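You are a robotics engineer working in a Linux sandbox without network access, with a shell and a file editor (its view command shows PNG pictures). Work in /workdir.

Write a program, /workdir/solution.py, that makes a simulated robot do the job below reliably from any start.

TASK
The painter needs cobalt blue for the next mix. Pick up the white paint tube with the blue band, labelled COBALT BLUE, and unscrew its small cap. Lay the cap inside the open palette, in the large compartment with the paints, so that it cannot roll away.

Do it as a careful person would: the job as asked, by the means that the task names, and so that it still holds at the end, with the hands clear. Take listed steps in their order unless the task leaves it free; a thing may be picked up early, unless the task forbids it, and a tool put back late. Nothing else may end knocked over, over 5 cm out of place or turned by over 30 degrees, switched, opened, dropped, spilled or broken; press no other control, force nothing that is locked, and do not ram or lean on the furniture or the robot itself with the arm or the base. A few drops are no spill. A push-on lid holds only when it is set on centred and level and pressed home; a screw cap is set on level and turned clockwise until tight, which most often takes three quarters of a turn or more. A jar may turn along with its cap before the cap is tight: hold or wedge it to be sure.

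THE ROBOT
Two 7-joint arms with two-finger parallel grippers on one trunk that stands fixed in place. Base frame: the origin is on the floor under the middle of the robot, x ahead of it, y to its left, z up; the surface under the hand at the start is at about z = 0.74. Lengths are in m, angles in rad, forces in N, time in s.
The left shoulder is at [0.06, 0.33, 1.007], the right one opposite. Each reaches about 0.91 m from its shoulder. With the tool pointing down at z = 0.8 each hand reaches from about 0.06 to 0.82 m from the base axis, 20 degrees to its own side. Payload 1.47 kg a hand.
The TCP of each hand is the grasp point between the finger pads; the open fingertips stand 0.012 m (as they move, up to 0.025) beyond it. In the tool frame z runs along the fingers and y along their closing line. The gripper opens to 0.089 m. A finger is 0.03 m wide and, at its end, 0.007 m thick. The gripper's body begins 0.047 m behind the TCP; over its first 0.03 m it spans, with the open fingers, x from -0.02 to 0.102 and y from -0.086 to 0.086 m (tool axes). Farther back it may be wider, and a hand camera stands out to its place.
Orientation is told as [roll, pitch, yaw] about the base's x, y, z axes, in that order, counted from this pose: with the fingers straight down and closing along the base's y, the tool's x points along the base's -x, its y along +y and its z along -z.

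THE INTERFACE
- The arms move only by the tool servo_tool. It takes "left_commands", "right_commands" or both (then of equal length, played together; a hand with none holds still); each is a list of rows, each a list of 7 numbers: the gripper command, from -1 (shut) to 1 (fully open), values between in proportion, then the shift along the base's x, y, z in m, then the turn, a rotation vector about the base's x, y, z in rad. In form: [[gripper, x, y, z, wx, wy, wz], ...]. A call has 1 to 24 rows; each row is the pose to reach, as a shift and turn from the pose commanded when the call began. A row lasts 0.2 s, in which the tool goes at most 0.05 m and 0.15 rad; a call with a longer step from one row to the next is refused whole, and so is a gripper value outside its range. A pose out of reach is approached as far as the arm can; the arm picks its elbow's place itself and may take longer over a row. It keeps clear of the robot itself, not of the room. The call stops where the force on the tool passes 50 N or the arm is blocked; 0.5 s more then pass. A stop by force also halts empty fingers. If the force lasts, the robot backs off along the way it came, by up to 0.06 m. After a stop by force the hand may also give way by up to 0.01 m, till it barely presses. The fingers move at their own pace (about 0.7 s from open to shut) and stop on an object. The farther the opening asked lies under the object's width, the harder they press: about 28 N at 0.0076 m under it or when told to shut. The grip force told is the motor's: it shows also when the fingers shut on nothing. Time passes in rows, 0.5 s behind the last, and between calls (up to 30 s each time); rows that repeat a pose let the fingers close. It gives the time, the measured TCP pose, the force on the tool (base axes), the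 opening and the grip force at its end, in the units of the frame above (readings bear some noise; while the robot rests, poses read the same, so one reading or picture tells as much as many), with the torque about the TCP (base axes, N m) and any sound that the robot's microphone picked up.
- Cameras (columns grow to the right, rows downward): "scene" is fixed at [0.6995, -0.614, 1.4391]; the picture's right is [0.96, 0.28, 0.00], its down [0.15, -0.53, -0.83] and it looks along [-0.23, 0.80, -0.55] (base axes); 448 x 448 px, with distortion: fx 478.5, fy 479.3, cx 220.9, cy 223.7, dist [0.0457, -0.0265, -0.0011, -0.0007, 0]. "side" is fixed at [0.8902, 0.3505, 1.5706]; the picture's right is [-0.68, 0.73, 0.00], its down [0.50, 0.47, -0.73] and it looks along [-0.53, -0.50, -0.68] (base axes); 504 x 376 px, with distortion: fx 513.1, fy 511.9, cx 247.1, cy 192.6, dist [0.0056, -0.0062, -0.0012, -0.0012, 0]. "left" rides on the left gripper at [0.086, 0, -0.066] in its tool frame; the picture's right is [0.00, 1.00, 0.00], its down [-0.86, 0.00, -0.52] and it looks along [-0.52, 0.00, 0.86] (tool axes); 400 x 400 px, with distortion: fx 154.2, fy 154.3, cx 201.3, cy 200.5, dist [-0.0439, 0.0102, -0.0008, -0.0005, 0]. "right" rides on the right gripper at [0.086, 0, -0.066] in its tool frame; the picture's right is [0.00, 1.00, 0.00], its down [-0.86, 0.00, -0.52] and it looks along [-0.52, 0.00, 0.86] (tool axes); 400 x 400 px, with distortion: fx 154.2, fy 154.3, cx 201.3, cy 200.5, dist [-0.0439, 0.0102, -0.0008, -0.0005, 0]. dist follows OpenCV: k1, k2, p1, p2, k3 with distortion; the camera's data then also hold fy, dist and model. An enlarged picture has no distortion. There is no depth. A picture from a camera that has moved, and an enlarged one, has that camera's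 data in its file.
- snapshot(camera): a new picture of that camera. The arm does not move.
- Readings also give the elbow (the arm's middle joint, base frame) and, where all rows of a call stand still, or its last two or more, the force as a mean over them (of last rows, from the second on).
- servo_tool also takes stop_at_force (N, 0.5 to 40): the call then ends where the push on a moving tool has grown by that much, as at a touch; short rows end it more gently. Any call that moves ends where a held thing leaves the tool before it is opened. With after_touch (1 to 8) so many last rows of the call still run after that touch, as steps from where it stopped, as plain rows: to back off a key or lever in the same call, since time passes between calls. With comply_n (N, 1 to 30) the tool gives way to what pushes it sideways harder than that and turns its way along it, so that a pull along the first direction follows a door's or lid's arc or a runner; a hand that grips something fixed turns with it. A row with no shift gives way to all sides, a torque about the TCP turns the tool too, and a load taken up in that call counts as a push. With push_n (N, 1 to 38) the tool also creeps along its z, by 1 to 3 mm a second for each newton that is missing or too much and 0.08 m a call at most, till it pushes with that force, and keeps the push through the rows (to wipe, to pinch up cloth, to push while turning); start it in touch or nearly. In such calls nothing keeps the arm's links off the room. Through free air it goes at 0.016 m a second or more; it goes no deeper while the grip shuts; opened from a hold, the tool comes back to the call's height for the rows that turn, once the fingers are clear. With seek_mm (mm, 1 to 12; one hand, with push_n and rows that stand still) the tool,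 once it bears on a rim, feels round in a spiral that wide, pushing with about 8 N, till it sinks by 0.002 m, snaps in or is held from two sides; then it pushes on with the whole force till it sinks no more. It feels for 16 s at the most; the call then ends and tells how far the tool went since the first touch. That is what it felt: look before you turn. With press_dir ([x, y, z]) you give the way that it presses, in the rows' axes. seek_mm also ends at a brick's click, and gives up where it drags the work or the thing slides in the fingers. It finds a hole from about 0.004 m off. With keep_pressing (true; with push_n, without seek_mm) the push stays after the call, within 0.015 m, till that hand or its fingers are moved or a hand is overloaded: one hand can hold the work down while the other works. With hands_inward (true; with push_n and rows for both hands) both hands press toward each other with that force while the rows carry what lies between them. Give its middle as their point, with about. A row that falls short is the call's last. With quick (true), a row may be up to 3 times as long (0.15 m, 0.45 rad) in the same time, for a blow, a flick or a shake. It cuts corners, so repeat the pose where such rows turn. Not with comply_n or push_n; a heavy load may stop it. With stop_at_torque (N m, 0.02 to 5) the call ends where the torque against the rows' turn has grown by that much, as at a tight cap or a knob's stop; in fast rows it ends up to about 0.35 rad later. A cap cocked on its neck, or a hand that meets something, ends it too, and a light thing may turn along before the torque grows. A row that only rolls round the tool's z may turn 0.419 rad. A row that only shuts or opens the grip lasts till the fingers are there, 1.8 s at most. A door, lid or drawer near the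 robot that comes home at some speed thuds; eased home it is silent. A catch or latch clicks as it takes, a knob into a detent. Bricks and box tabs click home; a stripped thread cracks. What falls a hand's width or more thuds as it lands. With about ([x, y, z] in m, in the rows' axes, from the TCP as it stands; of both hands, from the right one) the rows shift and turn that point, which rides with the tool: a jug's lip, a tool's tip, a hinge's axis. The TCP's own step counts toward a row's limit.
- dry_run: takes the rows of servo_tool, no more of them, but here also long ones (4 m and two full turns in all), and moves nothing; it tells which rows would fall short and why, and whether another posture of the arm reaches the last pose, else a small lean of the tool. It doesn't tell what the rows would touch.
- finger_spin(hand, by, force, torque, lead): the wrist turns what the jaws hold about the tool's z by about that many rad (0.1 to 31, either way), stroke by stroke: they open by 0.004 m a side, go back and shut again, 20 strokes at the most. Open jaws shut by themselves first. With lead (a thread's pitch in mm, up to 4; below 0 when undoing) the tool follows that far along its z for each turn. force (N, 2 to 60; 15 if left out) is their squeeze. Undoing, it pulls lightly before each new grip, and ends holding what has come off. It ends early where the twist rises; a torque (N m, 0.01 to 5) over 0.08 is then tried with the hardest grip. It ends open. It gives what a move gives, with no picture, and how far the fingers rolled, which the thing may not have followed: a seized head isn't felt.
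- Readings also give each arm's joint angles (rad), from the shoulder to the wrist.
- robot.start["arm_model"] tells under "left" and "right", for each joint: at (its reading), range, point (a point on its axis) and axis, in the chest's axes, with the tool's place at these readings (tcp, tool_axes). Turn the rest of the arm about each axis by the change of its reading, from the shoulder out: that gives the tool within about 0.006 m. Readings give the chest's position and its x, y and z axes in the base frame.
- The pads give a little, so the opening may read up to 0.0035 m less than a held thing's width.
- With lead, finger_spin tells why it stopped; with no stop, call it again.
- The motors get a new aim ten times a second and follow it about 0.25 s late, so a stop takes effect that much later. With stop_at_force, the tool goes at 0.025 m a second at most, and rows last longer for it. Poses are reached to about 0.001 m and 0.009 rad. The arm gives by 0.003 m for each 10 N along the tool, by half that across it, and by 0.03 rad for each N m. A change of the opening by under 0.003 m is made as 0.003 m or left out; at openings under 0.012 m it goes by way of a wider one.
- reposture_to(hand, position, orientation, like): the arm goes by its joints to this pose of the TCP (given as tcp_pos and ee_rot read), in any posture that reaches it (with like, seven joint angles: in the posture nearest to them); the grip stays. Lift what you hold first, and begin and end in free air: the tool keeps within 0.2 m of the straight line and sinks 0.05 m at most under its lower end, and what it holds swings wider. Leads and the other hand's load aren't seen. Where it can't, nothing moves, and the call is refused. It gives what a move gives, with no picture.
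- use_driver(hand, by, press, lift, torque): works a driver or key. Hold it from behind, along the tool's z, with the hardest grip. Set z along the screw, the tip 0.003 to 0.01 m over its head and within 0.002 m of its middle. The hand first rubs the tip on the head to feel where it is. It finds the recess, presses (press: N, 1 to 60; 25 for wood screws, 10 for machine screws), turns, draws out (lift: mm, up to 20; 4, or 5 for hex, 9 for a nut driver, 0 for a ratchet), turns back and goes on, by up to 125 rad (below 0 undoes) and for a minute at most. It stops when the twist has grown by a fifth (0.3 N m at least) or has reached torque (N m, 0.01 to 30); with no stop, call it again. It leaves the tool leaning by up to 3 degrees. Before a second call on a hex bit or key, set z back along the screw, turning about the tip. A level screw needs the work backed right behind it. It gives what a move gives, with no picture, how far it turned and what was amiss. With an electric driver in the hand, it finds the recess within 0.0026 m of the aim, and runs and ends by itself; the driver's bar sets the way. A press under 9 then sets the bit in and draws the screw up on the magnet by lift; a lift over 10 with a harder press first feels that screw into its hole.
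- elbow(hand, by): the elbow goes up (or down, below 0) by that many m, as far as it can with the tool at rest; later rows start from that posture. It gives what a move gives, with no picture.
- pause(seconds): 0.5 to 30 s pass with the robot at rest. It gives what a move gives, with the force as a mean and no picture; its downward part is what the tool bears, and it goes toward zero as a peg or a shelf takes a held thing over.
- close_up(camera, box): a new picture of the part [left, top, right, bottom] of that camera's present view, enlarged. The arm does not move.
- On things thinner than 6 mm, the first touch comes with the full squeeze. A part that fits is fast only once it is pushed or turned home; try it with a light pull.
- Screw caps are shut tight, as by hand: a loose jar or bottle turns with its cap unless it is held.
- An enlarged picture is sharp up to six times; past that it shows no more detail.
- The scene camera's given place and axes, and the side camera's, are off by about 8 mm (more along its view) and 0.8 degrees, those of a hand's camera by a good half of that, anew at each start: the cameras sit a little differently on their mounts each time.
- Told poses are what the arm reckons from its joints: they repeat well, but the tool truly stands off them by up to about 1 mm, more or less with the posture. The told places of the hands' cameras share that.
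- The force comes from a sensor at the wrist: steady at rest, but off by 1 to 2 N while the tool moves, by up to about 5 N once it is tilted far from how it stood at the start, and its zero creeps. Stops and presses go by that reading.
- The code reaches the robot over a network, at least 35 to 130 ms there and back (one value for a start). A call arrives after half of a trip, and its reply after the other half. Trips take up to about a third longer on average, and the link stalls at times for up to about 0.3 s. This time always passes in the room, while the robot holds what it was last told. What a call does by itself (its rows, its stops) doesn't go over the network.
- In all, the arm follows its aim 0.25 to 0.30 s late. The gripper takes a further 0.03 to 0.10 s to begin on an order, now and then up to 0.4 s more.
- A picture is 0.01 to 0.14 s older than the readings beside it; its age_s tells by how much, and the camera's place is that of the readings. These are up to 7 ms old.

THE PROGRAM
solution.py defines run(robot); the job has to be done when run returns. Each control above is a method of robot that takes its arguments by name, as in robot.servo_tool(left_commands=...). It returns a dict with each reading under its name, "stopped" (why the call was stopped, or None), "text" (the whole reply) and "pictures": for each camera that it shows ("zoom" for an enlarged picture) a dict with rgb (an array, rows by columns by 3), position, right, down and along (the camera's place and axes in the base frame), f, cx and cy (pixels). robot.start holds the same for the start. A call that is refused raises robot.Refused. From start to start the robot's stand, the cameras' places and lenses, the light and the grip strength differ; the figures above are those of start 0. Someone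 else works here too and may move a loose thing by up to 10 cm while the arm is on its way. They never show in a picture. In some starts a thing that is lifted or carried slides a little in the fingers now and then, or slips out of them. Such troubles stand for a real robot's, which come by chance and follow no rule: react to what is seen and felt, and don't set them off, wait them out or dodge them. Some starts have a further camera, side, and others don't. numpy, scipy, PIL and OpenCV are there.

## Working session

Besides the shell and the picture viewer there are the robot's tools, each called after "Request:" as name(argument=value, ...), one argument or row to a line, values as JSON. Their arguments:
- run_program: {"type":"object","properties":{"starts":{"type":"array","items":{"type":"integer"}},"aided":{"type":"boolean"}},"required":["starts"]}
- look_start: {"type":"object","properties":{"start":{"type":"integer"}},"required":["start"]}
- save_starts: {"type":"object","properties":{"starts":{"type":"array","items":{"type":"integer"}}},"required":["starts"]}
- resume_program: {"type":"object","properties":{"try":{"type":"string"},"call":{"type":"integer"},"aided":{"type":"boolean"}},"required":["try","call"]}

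Start 0 reads:
t: 0.0
left_tcp_pos: [0.3502, 0.1754, 1.1406]
left_ee_rot: [0.002, 0.0, -0.002]
left_contact_force: [0.0, 0.0, 0.0]
left_ft_torque: [0.0, 0.0, 0.0]
left_gripper_width: 0.0889
left_finger_force: 0.0
left_joint angles: [0.942, -0.501, -0.312, 1.984, -0.15, 1.637, -2.487]
left_elbow: [0.016, 0.4179, 1.288]
right_tcp_pos: [0.3494, -0.1765, 1.1799]
right_ee_rot: [0.0, 0.0, 0.0]
right_contact_force: [0.0, 0.0, 0.0]
right_ft_torque: [0.0, 0.0, 0.0]
right_gripper_width: 0.0889
right_finger_force: 0.1
right_joint angles: [1.166, -0.499, -0.443, 1.831, -0.211, 1.763, -2.412]
right_elbow: [0.0422, -0.429, 1.2868]
chest position: [0.0001, -0.0001, 1.007]
chest axes: [[1.0, -0.0004, 0.0], [0.0004, 1.0, 0.0], [0.0, 0.0, 1.0]]
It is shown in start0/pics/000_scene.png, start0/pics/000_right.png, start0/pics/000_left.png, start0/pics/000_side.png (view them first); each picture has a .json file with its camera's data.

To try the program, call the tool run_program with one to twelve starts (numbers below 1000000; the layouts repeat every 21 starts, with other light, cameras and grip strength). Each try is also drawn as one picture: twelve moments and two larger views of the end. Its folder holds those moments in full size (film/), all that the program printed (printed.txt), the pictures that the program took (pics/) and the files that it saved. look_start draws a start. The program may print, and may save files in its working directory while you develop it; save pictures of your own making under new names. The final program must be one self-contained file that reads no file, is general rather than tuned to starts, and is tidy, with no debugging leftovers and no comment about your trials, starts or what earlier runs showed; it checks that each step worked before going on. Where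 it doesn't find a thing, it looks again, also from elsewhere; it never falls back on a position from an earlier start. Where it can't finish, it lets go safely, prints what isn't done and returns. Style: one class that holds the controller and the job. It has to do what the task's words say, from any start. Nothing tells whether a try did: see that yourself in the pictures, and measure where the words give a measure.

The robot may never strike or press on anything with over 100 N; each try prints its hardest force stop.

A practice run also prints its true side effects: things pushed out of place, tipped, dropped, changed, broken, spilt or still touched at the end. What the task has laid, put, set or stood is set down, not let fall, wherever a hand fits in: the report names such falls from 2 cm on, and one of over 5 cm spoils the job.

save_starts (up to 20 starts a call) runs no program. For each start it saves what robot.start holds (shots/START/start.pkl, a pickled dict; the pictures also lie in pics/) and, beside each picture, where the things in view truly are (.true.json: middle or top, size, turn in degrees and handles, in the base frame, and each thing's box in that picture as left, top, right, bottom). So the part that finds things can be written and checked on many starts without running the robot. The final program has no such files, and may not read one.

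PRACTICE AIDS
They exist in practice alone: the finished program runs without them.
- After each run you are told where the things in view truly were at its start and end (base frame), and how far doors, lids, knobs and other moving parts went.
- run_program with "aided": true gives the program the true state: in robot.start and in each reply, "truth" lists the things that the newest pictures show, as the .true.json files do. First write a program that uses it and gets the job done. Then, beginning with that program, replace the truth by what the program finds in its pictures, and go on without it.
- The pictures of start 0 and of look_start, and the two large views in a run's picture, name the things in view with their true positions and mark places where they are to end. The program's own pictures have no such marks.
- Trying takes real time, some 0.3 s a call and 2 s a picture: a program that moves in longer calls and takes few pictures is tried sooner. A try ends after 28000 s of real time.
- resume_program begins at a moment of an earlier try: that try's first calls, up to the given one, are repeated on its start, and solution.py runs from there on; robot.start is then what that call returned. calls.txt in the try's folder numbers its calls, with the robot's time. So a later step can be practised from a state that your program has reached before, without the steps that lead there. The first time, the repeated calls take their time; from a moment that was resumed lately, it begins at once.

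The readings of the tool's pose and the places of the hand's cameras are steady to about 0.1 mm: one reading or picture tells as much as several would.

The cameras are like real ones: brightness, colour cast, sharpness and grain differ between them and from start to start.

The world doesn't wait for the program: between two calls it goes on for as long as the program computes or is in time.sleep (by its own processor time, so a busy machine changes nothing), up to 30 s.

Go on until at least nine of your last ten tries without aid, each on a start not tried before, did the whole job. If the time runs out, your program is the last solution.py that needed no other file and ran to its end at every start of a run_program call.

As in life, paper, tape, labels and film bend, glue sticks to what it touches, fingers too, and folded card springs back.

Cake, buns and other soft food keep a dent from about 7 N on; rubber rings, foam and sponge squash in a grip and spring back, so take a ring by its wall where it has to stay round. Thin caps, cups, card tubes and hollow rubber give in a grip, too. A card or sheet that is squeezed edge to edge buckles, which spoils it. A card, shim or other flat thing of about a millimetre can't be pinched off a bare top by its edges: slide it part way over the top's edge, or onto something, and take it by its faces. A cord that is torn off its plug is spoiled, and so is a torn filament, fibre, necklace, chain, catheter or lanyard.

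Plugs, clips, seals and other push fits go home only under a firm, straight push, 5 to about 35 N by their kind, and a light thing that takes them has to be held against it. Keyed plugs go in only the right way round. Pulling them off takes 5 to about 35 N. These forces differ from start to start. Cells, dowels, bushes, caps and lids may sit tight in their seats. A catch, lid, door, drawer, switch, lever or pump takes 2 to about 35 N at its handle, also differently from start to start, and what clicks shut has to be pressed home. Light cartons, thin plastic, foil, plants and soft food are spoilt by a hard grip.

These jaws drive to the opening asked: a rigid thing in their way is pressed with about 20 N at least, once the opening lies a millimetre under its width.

```bash
cd /workdir; ls -laR . | head -50; cat start0/pics/*.json
```

```text
.:
total 16
drwxr-xr-x  4 agent agent 4096 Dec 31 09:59 .
drwxr-xr-x 22 root  root  4096 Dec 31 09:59 ..
drwxr-xr-x  2 agent agent 4096 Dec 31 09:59 pics
drwxr-xr-x  3 agent agent 4096 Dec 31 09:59 start0

./pics:
total 8
drwxr-xr-x 2 agent agent 4096 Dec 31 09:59 .
drwxr-xr-x 4 agent agent 4096 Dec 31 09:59 ..

./start0:
total 12
drwxr-xr-x 3 agent agent 4096 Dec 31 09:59 .
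drwxr-xr-x 4 agent agent 4096 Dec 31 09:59 ..
drwxr-xr-x 2 agent agent 4096 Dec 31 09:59 pics

./start0/pics:
total 928
drwxr-xr-x 2 agent agent   4096 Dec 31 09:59 .
drwxr-xr-x 3 agent agent   4096 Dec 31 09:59 ..
-rw-r--r-- 1 agent agent    276 Jan  1  1970 000_left.json
-rw-r--r-- 1 agent agent 189619 Jan  1  1970 000_left.png
-rw-r--r-- 1 agent agent    278 Jan  1  1970 000_right.json
-rw-r--r-- 1 agent agent 200696 Jan  1  1970 000_right.png
-rw-r--r-- 1 agent agent    276 Jan  1  1970 000_scene.json
-rw-r--r-- 1 agent agent 271332 Jan  1  1970 000_scene.png
-rw-r--r-- 1 agent agent    275 Jan  1  1970 000_side.json
-rw-r--r-- 1 agent agent 255217 Jan  1  1970 000_side.png
{"position": [0.2642, 0.1759, 1.2057], "right": [0.0027, 1.0, 0.0006], "down": [0.8553, -0.0026, 0.5183], "along": [0.5183, -0.0008, -0.8553], "f": 154.2, "cx": 201.3, "cy": 200.5, "fy": 154.3, "dist": [-0.0439, 0.0102, -0.0008, -0.0005, 0], "model": "radial", "age_s": 0.035}{"position": [0.2626, -0.1764, 1.2459], "right": [0.0004, 1.0, -0.0003], "down": [0.8556, -0.0002, 0.5176], "along": [0.5176, -0.0005, -0.8556], "f": 154.2, "cx": 201.3, "cy": 200.5, "fy": 154.3, "dist": [-0.0439, 0.0102, -0.0008, -0.0005, 0], "model": "radial", "age_s": 0.053}{"position": [0.6995, -0.614, 1.4391], "right": [0.9599, 0.2805, 0.0], "down": [0.155, -0.5305, -0.8334], "along": [-0.2338, 0.7999, -0.5527], "f": 478.5, "cx": 220.9, "cy": 223.7, "fy": 479.3, "dist": [0.0457, -0.0265, -0.0011, -0.0007, 0], "model": "radial", "age_s": 0.033}{"position": [0.8902, 0.3505, 1.5706], "right": [-0.68, 0.7332, 0.0], "down": [0.5016, 0.4652, -0.7294], "along": [-0.5348, -0.496, -0.6841], "f": 513.1, "cx": 247.1, "cy": 192.6, "fy": 511.9, "dist": [0.0056, -0.0062, -0.0012, -0.0012, 0], "model": "radial", "age_s": 0.028}
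```

View /workdir/start0/pics/000_scene.png

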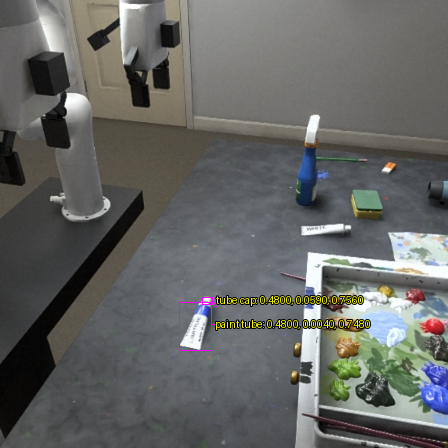

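View /workdir/start0/pics/000_right.png

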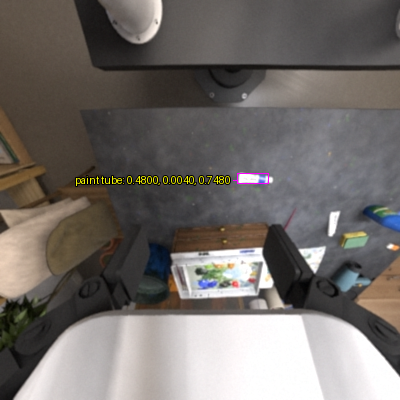

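View /workdir/start0/pics/000_left.png

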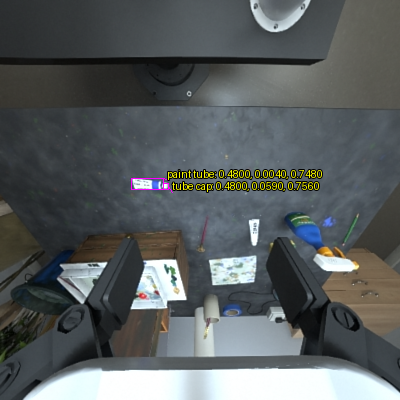

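View /workdir/start0/pics/000_side.png

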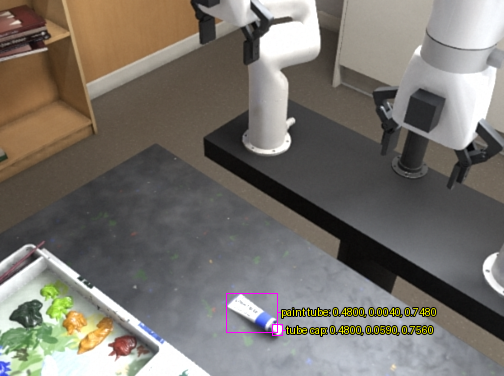

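Request:
save_starts(
  starts=[0,1,2,3,4,5,6,7,8,9,10,11],
)

```text
shots/0: start.pkl, pics/000_scene.true.json, pics/000_right.true.json, pics/000_left.true.json, pics/000_side.true.json
shots/1: start.pkl, pics/000_scene.true.json, pics/000_right.true.json, pics/000_left.true.json, pics/000_side.true.json
shots/2: start.pkl, pics/000_scene.true.json, pics/000_right.true.json, pics/000_left.true.json, pics/000_side.true.json
shots/3: start.pkl, pics/000_scene.true.json, pics/000_right.true.json, pics/000_left.true.json, pics/000_side.true.json
shots/4: start.pkl, pics/000_scene.true.json, pics/000_right.true.json, pics/000_left.true.json, pics/000_side.true.json
shots/5: start.pkl, pics/000_scene.true.json, pics/000_right.true.json, pics/000_left.true.json, pics/000_side.true.json
shots/6: start.pkl, pics/000_scene.true.json, pics/000_right.true.json, pics/000_left.true.json, pics/000_side.true.json
shots/7: start.pkl, pics/000_scene.true.json, pics/000_right.true.json, pics/000_left.true.json, pics/000_side.true.json
shots/8: start.pkl, pics/000_scene.true.json, pics/000_right.true.json, pics/000_left.true.json, pics/000_side.true.json
shots/9: start.pkl, pics/000_scene.true.json, pics/000_right.true.json, pics/000_left.true.json, pics/000_side.true.json
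shots/10: start.pkl, pics/000_scene.true.json, pics/000_right.true.json, pics/000_left.true.json, pics/000_side.true.json
shots/11: start.pkl, pics/000_scene.true.json, pics/000_right.true.json, pics/000_left.true.json, pics/000_side.true.json
```

```bash
cd /workdir; ls shots/0 shots/0/pics; for i in 0 1 2; do for c in scene left right side; do echo $i $c; cat shots/$i/pics/000_$c.true.json; echo; done; done; python3 -c "
import pickle
d=pickle.load(open('shots/0/start.pkl','rb'))
for k,v in d.items():
    if k=='pictures':
        for c,p in v.items(): print(c,{a:(b if a!='rgb' else b.shape) for a,b in p.items()})
    else: print(k,v)
"; nproc; free -g; python3 -c "import cv2,scipy,numpy;print(cv2.__version__,scipy.__version__,numpy.__version__)"; pip list 2>/dev/null
```

```text
shots/0:
pics
start.pkl

shots/0/pics:
000_left.json
000_left.png
000_left.true.json
000_right.json
000_right.png
000_right.true.json
000_scene.json
000_scene.png
000_scene.true.json
000_side.json
000_side.png
000_side.true.json
0 scene
{"time_s": 0.0, "things": [{"name": "paint tube", "centre": [0.48, 0.004, 0.748], "size": [0.039, 0.026, 0.112], "yaw": -180.0, "tilt": 82, "foot_top_z": [0.728, 0.769], "box": [179, 302, 211, 350]}, {"name": "tube cap", "centre": [0.48, 0.059, 0.756], "size": [0.018, 0.018, 0.012], "yaw": -180.0, "tilt": 82, "foot_top_z": [0.746, 0.765], "box": [202, 297, 212, 304]}]}
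0 left
{"time_s": 0.0, "things": [{"name": "paint tube", "centre": [0.48, 0.004, 0.748], "size": [0.039, 0.026, 0.112], "yaw": -180.0, "tilt": 82, "foot_top_z": [0.728, 0.769], "box": [131, 178, 163, 189]}, {"name": "tube cap", "centre": [0.48, 0.059, 0.756], "size": [0.018, 0.018, 0.012], "yaw": -180.0, "tilt": 82, "foot_top_z": [0.746, 0.765], "box": [163, 183, 168, 189]}]}
0 right
{"time_s": 0.0, "things": [{"name": "paint tube", "centre": [0.48, 0.004, 0.748], "size": [0.039, 0.026, 0.112], "yaw": -180.0, "tilt": 82, "foot_top_z": [0.728, 0.769], "box": [237, 173, 268, 183]}, {"name": "tube cap", "centre": [0.48, 0.059, 0.756], "size": [0.018, 0.018, 0.012], "yaw": -180.0, "tilt": 82, "foot_top_z": [0.746, 0.765]}]}
0 side
{"time_s": 0.0, "things": [{"name": "paint tube", "centre": [0.48, 0.004, 0.748], "size": [0.039, 0.026, 0.112], "yaw": -180.0, "tilt": 82, "foot_top_z": [0.728, 0.769], "box": [226, 293, 277, 332]}, {"name": "tube cap", "centre": [0.48, 0.059, 0.756], "size": [0.018, 0.018, 0.012], "yaw": -180.0, "tilt": 82, "foot_top_z": [0.746, 0.765], "box": [272, 324, 282, 335]}]}
1 scene
{"time_s": 0.0, "things": [{"name": "paint tube", "centre": [0.43, 0.055, 0.748], "size": [0.039, 0.026, 0.112], "yaw": -180.0, "tilt": 82, "foot_top_z": [0.728, 0.769], "box": [222, 329, 274, 369]}]}
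1 left
{"time_s": 0.0, "things": [{"name": "paint tube", "centre": [0.43, 0.055, 0.748], "size": [0.039, 0.026, 0.112], "yaw": -180.0, "tilt": 82, "foot_top_z": [0.728, 0.769], "box": [143, 161, 173, 172]}]}
1 right
{"time_s": 0.0, "things": [{"name": "paint tube", "centre": [0.43, 0.055, 0.748], "size": [0.039, 0.026, 0.112], "yaw": -180.0, "tilt": 82, "foot_top_z": [0.728, 0.769], "box": [235, 154, 270, 167]}]}
1 side
{"time_s": 0.0, "things": [{"name": "paint tube", "centre": [0.43, 0.055, 0.748], "size": [0.039, 0.026, 0.112], "yaw": -180.0, "tilt": 82, "foot_top_z": [0.728, 0.769], "box": [228, 249, 250, 275]}]}
2 scene
{"time_s": 0.0, "things": [{"name": "paint tube", "centre": [0.43, 0.004, 0.748], "size": [0.039, 0.026, 0.112], "yaw": -180.0, "tilt": 82, "foot_top_z": [0.728, 0.769], "box": [219, 321, 274, 361]}, {"name": "tube cap", "centre": [0.43, 0.059, 0.756], "size": [0.018, 0.018, 0.012], "yaw": -180.0, "tilt": 82, "foot_top_z": [0.746, 0.765], "box": [266, 350, 279, 363]}]}
2 left
{"time_s": 0.0, "things": [{"name": "paint tube", "centre": [0.43, 0.004, 0.748], "size": [0.039, 0.026, 0.112], "yaw": -180.0, "tilt": 82, "foot_top_z": [0.728, 0.769], "box": [130, 166, 164, 179]}, {"name": "tube cap", "centre": [0.43, 0.059, 0.756], "size": [0.018, 0.018, 0.012], "yaw": -180.0, "tilt": 82, "foot_top_z": [0.746, 0.765], "box": [163, 171, 169, 177]}]}
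2 right
{"time_s": 0.0, "things": [{"name": "paint tube", "centre": [0.43, 0.004, 0.748], "size": [0.039, 0.026, 0.112], "yaw": -180.0, "tilt": 82, "foot_top_z": [0.728, 0.769], "box": [234, 161, 269, 174]}, {"name": "tube cap", "centre": [0.43, 0.059, 0.756], "size": [0.018, 0.018, 0.012], "yaw": -180.0, "tilt": 82, "foot_top_z": [0.746, 0.765], "box": [268, 166, 273, 172]}]}
2 side
{"time_s": 0.0, "things": [{"name": "paint tube", "centre": [0.43, 0.004, 0.748], "size": [0.039, 0.026, 0.112], "yaw": -180.0, "tilt": 82, "foot_top_z": [0.728, 0.769], "box": [203, 263, 233, 298]}, {"name": "tube cap", "centre": [0.43, 0.059, 0.756], "size": [0.018, 0.018, 0.012], "yaw": -180.0, "tilt": 82, "foot_top_z": [0.746, 0.765], "box": [227, 260, 234, 266]}]}
stopped None
text t: 0.0
left_tcp_pos: [0.3502, 0.1754, 1.1406]
left_ee_rot: [0.002, 0.0, -0.002]
left_contact_force: [0.0, 0.0, 0.0]
left_ft_torque: [0.0, 0.0, 0.0]
left_gripper_width: 0.0889
left_finger_force: 0.0
left_joint angles: [0.942, -0.501, -0.312, 1.984, -0.15, 1.637, -2.487]
left_elbow: [0.016, 0.4179, 1.288]
right_tcp_pos: [0.3494, -0.1765, 1.1799]
right_ee_rot: [0.0, 0.0, 0.0]
right_contact_force: [0.0, 0.0, 0.0]
right_ft_torque: [0.0, 0.0, 0.0]
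right_gripper_width: 0.0889
right_finger_force: 0.1
right_joint angles: [1.166, -0.499, -0.443, 1.831, -0.211, 1.763, -2.412]
right_elbow: [0.0422, -0.429, 1.2868]
chest position: [0.0001, -0.0001, 1.007]
chest axes: [[1.0, -0.0004, 0.0], [0.0004, 1.0, 0.0], [0.0, 0.0, 1.0]]
t 0.0
left_tcp_pos [0.3502, 0.1754, 1.1406]
left_ee_rot [0.002, 0.0, -0.002]
left_contact_force [0.0, 0.0, 0.0]
left_ft_torque [0.0, 0.0, 0.0]
left_gripper_width 0.0889
left_finger_force 0.0
left_joint angles [0.942, -0.501, -0.312, 1.984, -0.15, 1.637, -2.487]
left_elbow [0.016, 0.4179, 1.288]
right_tcp_pos [0.3494, -0.1765, 1.1799]
right_ee_rot [0.0, 0.0, 0.0]
right_contact_force [0.0, 0.0, 0.0]
right_ft_torque [0.0, 0.0, 0.0]
right_gripper_width 0.0889
right_finger_force 0.1
right_joint angles [1.166, -0.499, -0.443, 1.831, -0.211, 1.763, -2.412]
right_elbow [0.0422, -0.429, 1.2868]
chest position [0.0001, -0.0001, 1.007]
chest axes [[1.0, -0.0004, 0.0], [0.0004, 1.0, 0.0], [0.0, 0.0, 1.0]]
scene {'position': array([ 0.6995, -0.614 ,  1.4391]), 'right': array([0.9599, 0.2805, 0.    ]), 'down': array([ 0.155 , -0.5305, -0.8334]), 'along': array([-0.2338,  0.7999, -0.5527]), 'f': 478.5, 'cx': 220.9, 'cy': 223.7, 'fy': 479.3, 'dist': array([ 0.0457, -0.0265, -0.0011, -0.0007,  0.    ]), 'model': 'radial', 'age_s': 0.033, 'rgb': (448, 448, 3)}
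right {'position': array([ 0.2626, -0.1764,  1.2459]), 'right': array([ 4.e-04,  1.e+00, -3.e-04]), 'down': array([ 8.556e-01, -2.000e-04,  5.176e-01]), 'along': array([ 5.176e-01, -5.000e-04, -8.556e-01]), 'f': 154.2, 'cx': 201.3, 'cy': 200.5, 'fy': 154.3, 'dist': array([-0.0439,  0.0102, -0.0008, -0.0005,  0.    ]), 'model': 'radial', 'age_s': 0.053, 'rgb': (400, 400, 3)}
left {'position': array([0.2642, 0.1759, 1.2057]), 'right': array([2.7e-03, 1.0e+00, 6.0e-04]), 'down': array([ 0.8553, -0.0026,  0.5183]), 'along': array([ 5.183e-01, -8.000e-04, -8.553e-01]), 'f': 154.2, 'cx': 201.3, 'cy': 200.5, 'fy': 154.3, 'dist': array([-0.0439,  0.0102, -0.0008, -0.0005,  0.    ]), 'model': 'radial', 'age_s': 0.035, 'rgb': (400, 400, 3)}
side {'position': array([0.8902, 0.3505, 1.5706]), 'right': array([-0.68  ,  0.7332,  0.    ]), 'down': array([ 0.5016,  0.4652, -0.7294]), 'along': array([-0.5348, -0.496 , -0.6841]), 'f': 513.1, 'cx': 247.1, 'cy': 192.6, 'fy': 511.9, 'dist': array([ 0.0056, -0.0062, -0.0012, -0.0012,  0.    ]), 'model': 'radial', 'age_s': 0.028, 'rgb': (376, 504, 3)}
arm_model {'left': {'at': [0.94265, -0.50126, -0.31259, 1.98357, -0.14975, 1.63799, -2.48727], 'range': [[-3.05433, 3.05433], [-2.02458, 2.05949], [-3.05433, 3.05433], [-0.05236, 3.15905], [-3.05433, 3.05433], [-1.65806, 3.10669], [-3.05433, 3.05433]], 'point': [[0.06, 0.33, 0.0], [0.06, 0.33, 0.0], [-0.0227, 0.4439, 0.257], [0.0161, 0.418, 0.281], [0.2897, 0.2216, 0.3804], [0.2897, 0.2216, 0.3804], [0.35, 0.1754, 0.2834]], 'axis': [[0.0, 0.0, -1.0], [0.8091, 0.5877, 0.0], [0.2824, -0.3888, -0.877], [0.6114, 0.7774, -0.1478], [-0.7904, 0.6089, -0.067], [0.6102, 0.7922, 0.0011], [-0.0006, -0.001, 1.0]], 'slides': [False, False, False, False, False, False, False], 'tcp': [0.3501, 0.1755, 0.1336], 'tool_axes':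 [[-1.0, 0.002, -0.0006], [0.002, 1.0, 0.001], [0.0006, 0.001, -1.0]]}, 'right': {'at': [1.16571, -0.49847, -0.44384, 1.83172, -0.21066, 1.76226, -2.41257], 'range': [[-3.05433, 3.05433], [-2.02458, 2.05949], [-3.05433, 3.05433], [-0.05236, 3.15905], [-3.05433, 3.05433], [-1.65806, 3.10669], [-3.05433, 3.05433]], 'point': [[0.06, -0.33, 0.0], [0.06, -0.33, 0.0], [0.0048, -0.4587, 0.2573], [0.0419, -0.4294, 0.28], [0.2927, -0.227, 0.4197], [0.2927, -0.227, 0.4197], [0.3493, -0.1763, 0.3227]], 'axis': [[0.0, 0.0, 1.0], [-0.9191, 0.3941, 0.0], [-0.1884, -0.4394, 0.8783], [-0.6814, 0.7026, 0.2053], [0.7319, 0.6542, 0.1906], [-0.6664, 0.7456, 0.0001], [0.0001, 0.0002, -1.0]], 'slides': [False, False, False, False, False, False, False], 'tcp': [0.3494, -0.1763, 0.1729], 'tool_axes': [[-1.0, -0.0003, -0.0001], [-0.0003, 1.0, 0.0002], [0.0001, 0.0002, -1.0]]}}
2
               total        used        free      shared  buff/cache   available
Mem:               3           0           3           0           0           3
Swap:              0           0           0
4.12.0 1.16.1 2.3.5
```

Request:
save_starts(
  starts=[12,13,14,15,16,17,18,19,20,21,22,23,24,25,26,27,28,29,30,31],
)

```text
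shots/12: start.pkl, pics/000_scene.true.json, pics/000_right.true.json, pics/000_left.true.json, pics/000_side.true.json
shots/13: start.pkl, pics/000_scene.true.json, pics/000_right.true.json, pics/000_left.true.json, pics/000_side.true.json
shots/14: start.pkl, pics/000_scene.true.json, pics/000_right.true.json, pics/000_left.true.json, pics/000_side.true.json
shots/15: start.pkl, pics/000_scene.true.json, pics/000_right.true.json, pics/000_left.true.json, pics/000_side.true.json
shots/16: start.pkl, pics/000_scene.true.json, pics/000_right.true.json, pics/000_left.true.json, pics/000_side.true.json
shots/17: start.pkl, pics/000_scene.true.json, pics/000_right.true.json, pics/000_left.true.json, pics/000_side.true.json
shots/18: start.pkl, pics/000_scene.true.json, pics/000_right.true.json, pics/000_left.true.json, pics/000_side.true.json
shots/19: start.pkl, pics/000_scene.true.json, pics/000_right.true.json, pics/000_left.true.json, pics/000_side.true.json
shots/20: start.pkl, pics/000_scene.true.json, pics/000_right.true.json, pics/000_left.true.json, pics/000_side.true.json
shots/21: start.pkl, pics/000_scene.true.json, pics/000_right.true.json, pics/000_left.true.json, pics/000_side.true.json
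shots/22: start.pkl, pics/000_scene.true.json, pics/000_right.true.json, pics/000_left.true.json, pics/000_side.true.json
shots/23: start.pkl, pics/000_scene.true.json, pics/000_right.true.json, pics/000_left.true.json, pics/000_side.true.json
shots/24: start.pkl, pics/000_scene.true.json, pics/000_right.true.json, pics/000_left.true.json, pics/000_side.true.json
shots/25: start.pkl, pics/000_scene.true.json, pics/000_right.true.json, pics/000_left.true.json, pics/000_side.true.json
shots/26: start.pkl, pics/000_scene.true.json, pics/000_right.true.json, pics/000_left.true.json, pics/000_side.true.json
shots/27: start.pkl, pics/000_scene.true.json, pics/000_right.true.json, pics/000_left.true.json, pics/000_side.true.json
shots/28: start.pkl, pics/000_scene.true.json, pics/000_right.true.json, pics/000_left.true.json, pics/000_side.true.json
shots/29: start.pkl, pics/000_scene.true.json, pics/000_right.true.json, pics/000_left.true.json, pics/000_side.true.json
shots/30: start.pkl, pics/000_scene.true.json, pics/000_right.true.json, pics/000_left.true.json, pics/000_side.true.json
shots/31: start.pkl, pics/000_scene.true.json, pics/000_right.true.json, pics/000_left.true.json, pics/000_side.true.json
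```

```bash
cd /workdir; cat > mont.py <<'E'
import sys,pickle,json,numpy as np,cv2
from PIL import Image
def mont(ids,cam,out,cols=4,s=448):
    ims=[]
    for i in ids:
        d=pickle.load(open(f'shots/{i}/start.pkl','rb'))
        p=d['pictures'].get(cam)
        im=np.zeros((s,s,3),np.uint8)
        if p is not None:
            r=p['rgb'];k=s/max(r.shape[:2]);r=cv2.resize(r,None,fx=k,fy=k);im[:r.shape[0],:r.shape[1]]=r[:s,:s]
        cv2.putText(im,str(i),(5,20),0,0.7,(255,255,0),2);ims.append(im)
    while len(ims)%cols: ims.append(np.zeros((s,s,3),np.uint8))
    Image.fromarray(np.vstack([np.hstack(ims[j:j+cols]) for j in range(0,len(ims),cols)])).save(out)
if __name__=='__main__':
    mont(range(12),'scene','pics/m_scene0.png');mont(range(12,24),'scene','pics/m_scene1.png')
    mont(range(12),'left','pics/m_left0.png');mont(range(12),'right','pics/m_right0.png')
E
python3 mont.py; python3 -c "
import json,pickle,glob
for i in range(32):
    d=pickle.load(open(f'shots/{i}/start.pkl','rb'))
    th={}
    for f in glob.glob(f'shots/{i}/pics/*.true.json'):
        for t in json.load(open(f))['things']: th[t['name']]=t
    print(i,list(d['pictures']),d['left_tcp_pos'],d['right_tcp_pos'],d['chest position'],[(n,t['centre'],t['size'],t['yaw'],t['tilt']) for n,t in th.items()])
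"
```

```text
0 ['scene', 'right', 'left', 'side'] [0.3502, 0.1754, 1.1406] [0.3494, -0.1765, 1.1799] [0.0001, -0.0001, 1.007] [('paint tube', [0.48, 0.004, 0.748], [0.039, 0.026, 0.112], -180.0, 82), ('tube cap', [0.48, 0.059, 0.756], [0.018, 0.018, 0.012], -180.0, 82)]
1 ['scene', 'right', 'left', 'side'] [0.3364, 0.2013, 1.2011] [0.3745, -0.115, 1.162] [-0.0, -0.0, 1.0071] [('paint tube', [0.43, 0.055, 0.748], [0.039, 0.026, 0.112], -180.0, 82)]
2 ['scene', 'right', 'left', 'side'] [0.3558, 0.1638, 1.1243] [0.3582, -0.1585, 1.1433] [0.0001, -0.0001, 1.007] [('paint tube', [0.43, 0.004, 0.748], [0.039, 0.026, 0.112], -180.0, 82), ('tube cap', [0.43, 0.059, 0.756], [0.018, 0.018, 0.012], -180.0, 82)]
3 ['scene', 'right', 'left', 'side'] [0.3501, 0.1756, 1.1902] [0.3441, -0.1868, 1.2044] [-0.0001, -0.0001, 1.0069] [('paint tube', [0.48, 0.004, 0.748], [0.039, 0.026, 0.112], -180.0, 82)]
4 ['scene', 'right', 'left', 'side'] [0.3398, 0.1942, 1.1557] [0.3733, -0.1202, 1.1759] [0.0001, -0.0, 1.0069] [('paint tube', [0.43, 0.054, 0.748], [0.039, 0.026, 0.112], -180.0, 82), ('tube cap', [0.43, 0.109, 0.756], [0.018, 0.018, 0.012], -180.0, 82)]
5 ['scene', 'right', 'left', 'side'] [0.4118, 0.2111, 1.1598] [0.3486, -0.1782, 1.1246] [0.0, -0.0001, 1.0069] [('paint tube', [0.43, 0.004, 0.748], [0.039, 0.026, 0.112], -180.0, 82), ('tube cap', [0.43, 0.059, 0.756], [0.018, 0.018, 0.012], -180.0, 82)]
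6 ['scene', 'right', 'left', 'side'] [0.3564, 0.1624, 1.1211] [0.3543, -0.1663, 1.1677] [-0.0003, -0.0001, 1.007] [('paint tube', [0.48, 0.004, 0.748], [0.039, 0.026, 0.112], -180.0, 82), ('tube cap', [0.48, 0.059, 0.756], [0.018, 0.018, 0.012], -180.0, 82)]
7 ['scene', 'right', 'left', 'side'] [0.3978, 0.2366, 1.1399] [0.3657, -0.1405, 1.1336] [0.0, 0.0002, 1.007] [('paint tube', [0.43, 0.054, 0.748], [0.039, 0.026, 0.112], -180.0, 82), ('tube cap', [0.43, 0.109, 0.756], [0.018, 0.018, 0.012], -180.0, 82)]
8 ['scene', 'right', 'left', 'side'] [0.3666, 0.138, 1.1061] [0.3455, -0.1843, 1.1235] [-0.0001, 0.0001, 1.0071] [('paint tube', [0.43, 0.004, 0.748], [0.039, 0.026, 0.112], -180.0, 82), ('tube cap', [0.43, 0.059, 0.756], [0.018, 0.018, 0.012], -180.0, 82)]
9 ['scene', 'right', 'left', 'side'] [0.3678, 0.1344, 1.1812] [0.3655, -0.1412, 1.1356] [-0.0002, -0.0002, 1.007] [('paint tube', [0.48, 0.004, 0.748], [0.039, 0.026, 0.112], -180.0, 82), ('tube cap', [0.48, 0.059, 0.756], [0.018, 0.018, 0.012], -180.0, 82)]
10 ['scene', 'right', 'left', 'side'] [0.3443, 0.187, 1.181] [0.3784, -0.0995, 1.1879] [-0.0, -0.0002, 1.007] [('paint tube', [0.43, 0.054, 0.748], [0.039, 0.026, 0.112], -180.0, 82), ('tube cap', [0.43, 0.109, 0.756], [0.018, 0.018, 0.012], -180.0, 82)]
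11 ['scene', 'right', 'left', 'side'] [0.361, 0.1516, 1.1628] [0.3657, -0.1402, 1.1969] [-0.0, 0.0, 1.0071] [('paint tube', [0.43, 0.004, 0.748], [0.039, 0.026, 0.112], -180.0, 82), ('tube cap', [0.43, 0.059, 0.756], [0.018, 0.018, 0.012], -180.0, 82)]
12 ['scene', 'right', 'left', 'side'] [0.3567, 0.1619, 1.1601] [0.3638, -0.146, 1.151] [-0.0001, -0.0, 1.007] [('paint tube', [0.43, 0.054, 0.748], [0.039, 0.026, 0.112], -180.0, 82), ('tube cap', [0.43, 0.109, 0.756], [0.018, 0.018, 0.012], -180.0, 82)]
13 ['scene', 'right', 'left', 'side'] [0.3618, 0.1494, 1.1889] [0.342, -0.1908, 1.1685] [0.0002, -0.0, 1.0069] [('paint tube', [0.43, 0.004, 0.748], [0.039, 0.026, 0.112], -180.0, 82), ('tube cap', [0.43, 0.059, 0.756], [0.018, 0.018, 0.012], -180.0, 82)]
14 ['scene', 'right', 'left', 'side'] [0.3555, 0.1654, 1.1503] [0.3565, -0.1612, 1.2069] [0.0001, -0.0001, 1.0069] [('paint tube', [0.43, 0.004, 0.748], [0.039, 0.026, 0.112], -180.0, 82), ('tube cap', [0.43, 0.059, 0.756], [0.018, 0.018, 0.012], -180.0, 82)]
15 ['scene', 'right', 'left', 'side'] [0.4096, 0.2163, 1.1749] [0.3686, -0.133, 1.182] [0.0001, 0.0001, 1.0071] [('paint tube', [0.43, 0.004, 0.748], [0.039, 0.026, 0.112], -180.0, 82), ('tube cap', [0.43, 0.059, 0.756], [0.018, 0.018, 0.012], -180.0, 82)]
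16 ['scene', 'right', 'left', 'side'] [0.374, 0.1142, 1.1039] [0.3672, -0.1362, 1.1707] [0.0003, 0.0001, 1.007] [('paint tube', [0.43, 0.004, 0.748], [0.039, 0.026, 0.112], -180.0, 82), ('tube cap', [0.43, 0.059, 0.756], [0.018, 0.018, 0.012], -180.0, 82)]
17 ['scene', 'right', 'left', 'side'] [0.3717, 0.1231, 1.1421] [0.3703, -0.1267, 1.2063] [0.0001, -0.0001, 1.0069] [('paint tube', [0.43, 0.005, 0.748], [0.039, 0.026, 0.112], -180.0, 82), ('tube cap', [0.43, 0.059, 0.756], [0.018, 0.018, 0.012], -180.0, 82)]
18 ['scene', 'right', 'left', 'side'] [0.3705, 0.1266, 1.1852] [0.3422, -0.1904, 1.1161] [0.0001, -0.0002, 1.0069] [('paint tube', [0.43, 0.004, 0.748], [0.039, 0.026, 0.112], -180.0, 82), ('tube cap', [0.43, 0.059, 0.756], [0.018, 0.018, 0.012], -180.0, 82)]
19 ['scene', 'right', 'left', 'side'] [0.3738, 0.1176, 1.1613] [0.3552, -0.1652, 1.1028] [0.0002, -0.0001, 1.0069] [('paint tube', [0.43, 0.004, 0.748], [0.039, 0.026, 0.112], -180.0, 82), ('tube cap', [0.43, 0.059, 0.756], [0.018, 0.018, 0.012], -180.0, 82)]
20 ['scene', 'right', 'left', 'side'] [0.374, 0.117, 1.155] [0.3558, -0.1637, 1.1338] [0.0001, -0.0, 1.0071] [('paint tube', [0.43, 0.004, 0.748], [0.039, 0.026, 0.112], -180.0, 82), ('tube cap', [0.43, 0.059, 0.756], [0.018, 0.018, 0.012], -180.0, 82)]
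21 ['scene', 'right', 'left', 'side'] [0.3656, 0.1417, 1.1677] [0.3443, -0.1871, 1.1631] [-0.0, 0.0001, 1.007] [('paint tube', [0.48, 0.004, 0.748], [0.039, 0.026, 0.112], -180.0, 82), ('tube cap', [0.48, 0.059, 0.756], [0.018, 0.018, 0.012], -180.0, 82)]
22 ['scene', 'right', 'left', 'side'] [0.3422, 0.19, 1.13] [0.3658, -0.1392, 1.1191] [-0.0001, -0.0001, 1.0071] [('paint tube', [0.43, 0.054, 0.748], [0.039, 0.026, 0.112], -180.0, 82), ('tube cap', [0.43, 0.109, 0.756], [0.018, 0.018, 0.012], -180.0, 82), ('rigger brush', [0.761, -0.207, 0.914], [0.225, 0.007, 0.006], 5.0, 8)]
23 ['scene', 'right', 'left', 'side'] [0.3642, 0.1431, 1.108] [0.3512, -0.1726, 1.1123] [-0.0, -0.0002, 1.007] [('paint tube', [0.43, 0.004, 0.748], [0.039, 0.026, 0.112], -180.0, 82), ('tube cap', [0.43, 0.059, 0.756], [0.018, 0.018, 0.012], -180.0, 82)]
24 ['scene', 'right', 'left', 'side'] [0.3548, 0.1653, 1.1538] [0.3449, -0.1859, 1.1336] [0.0001, -0.0, 1.007] [('paint tube', [0.48, 0.004, 0.748], [0.039, 0.026, 0.112], -180.0, 82), ('tube cap', [0.48, 0.059, 0.756], [0.018, 0.018, 0.012], -180.0, 82)]
25 ['scene', 'right', 'left', 'side'] [0.3287, 0.2127, 1.1401] [0.3817, -0.0881, 1.1555] [-0.0, -0.0, 1.0072] [('paint tube', [0.43, 0.055, 0.748], [0.039, 0.026, 0.112], -180.0, 82), ('tube cap', [0.43, 0.109, 0.756], [0.018, 0.018, 0.012], -180.0, 82)]
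26 ['scene', 'right', 'left', 'side'] [0.3748, 0.1163, 1.1872] [0.3456, -0.1841, 1.1298] [-0.0001, -0.0001, 1.0069] [('paint tube', [0.43, 0.004, 0.748], [0.039, 0.026, 0.112], -180.0, 82), ('tube cap', [0.43, 0.059, 0.756], [0.018, 0.018, 0.012], -180.0, 82)]
27 ['scene', 'right', 'left', 'side'] [0.3721, 0.1218, 1.1952] [0.3565, -0.1619, 1.1337] [-0.0001, 0.0001, 1.007] [('paint tube', [0.48, 0.004, 0.748], [0.039, 0.026, 0.112], -180.0, 82)]
28 ['scene', 'right', 'left', 'side'] [0.3973, 0.2383, 1.19] [0.3571, -0.16, 1.1618] [-0.0001, -0.0001, 1.0068] [('paint tube', [0.43, 0.054, 0.748], [0.039, 0.026, 0.112], -180.0, 82)]
29 ['scene', 'right', 'left', 'side'] [0.3622, 0.1486, 1.1766] [0.3563, -0.1616, 1.1361] [0.0001, -0.0, 1.007] [('paint tube', [0.43, 0.004, 0.748], [0.039, 0.026, 0.112], -180.0, 82), ('tube cap', [0.43, 0.059, 0.756], [0.018, 0.018, 0.012], -180.0, 82)]
30 ['scene', 'right', 'left', 'side'] [0.3747, 0.1155, 1.1692] [0.3562, -0.1632, 1.1666] [-0.0, -0.0001, 1.0071] [('paint tube', [0.48, 0.004, 0.748], [0.039, 0.026, 0.112], -180.0, 82), ('tube cap', [0.48, 0.059, 0.756], [0.018, 0.018, 0.012], -180.0, 82)]
31 ['scene', 'right', 'left', 'side'] [0.3503, 0.1736, 1.1475] [0.3657, -0.14, 1.1731] [-0.0001, -0.0001, 1.0071] [('paint tube', [0.43, 0.054, 0.748], [0.039, 0.026, 0.112], -180.0, 82), ('tube cap', [0.43, 0.109, 0.756], [0.018, 0.018, 0.012], -180.0, 82)]
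```

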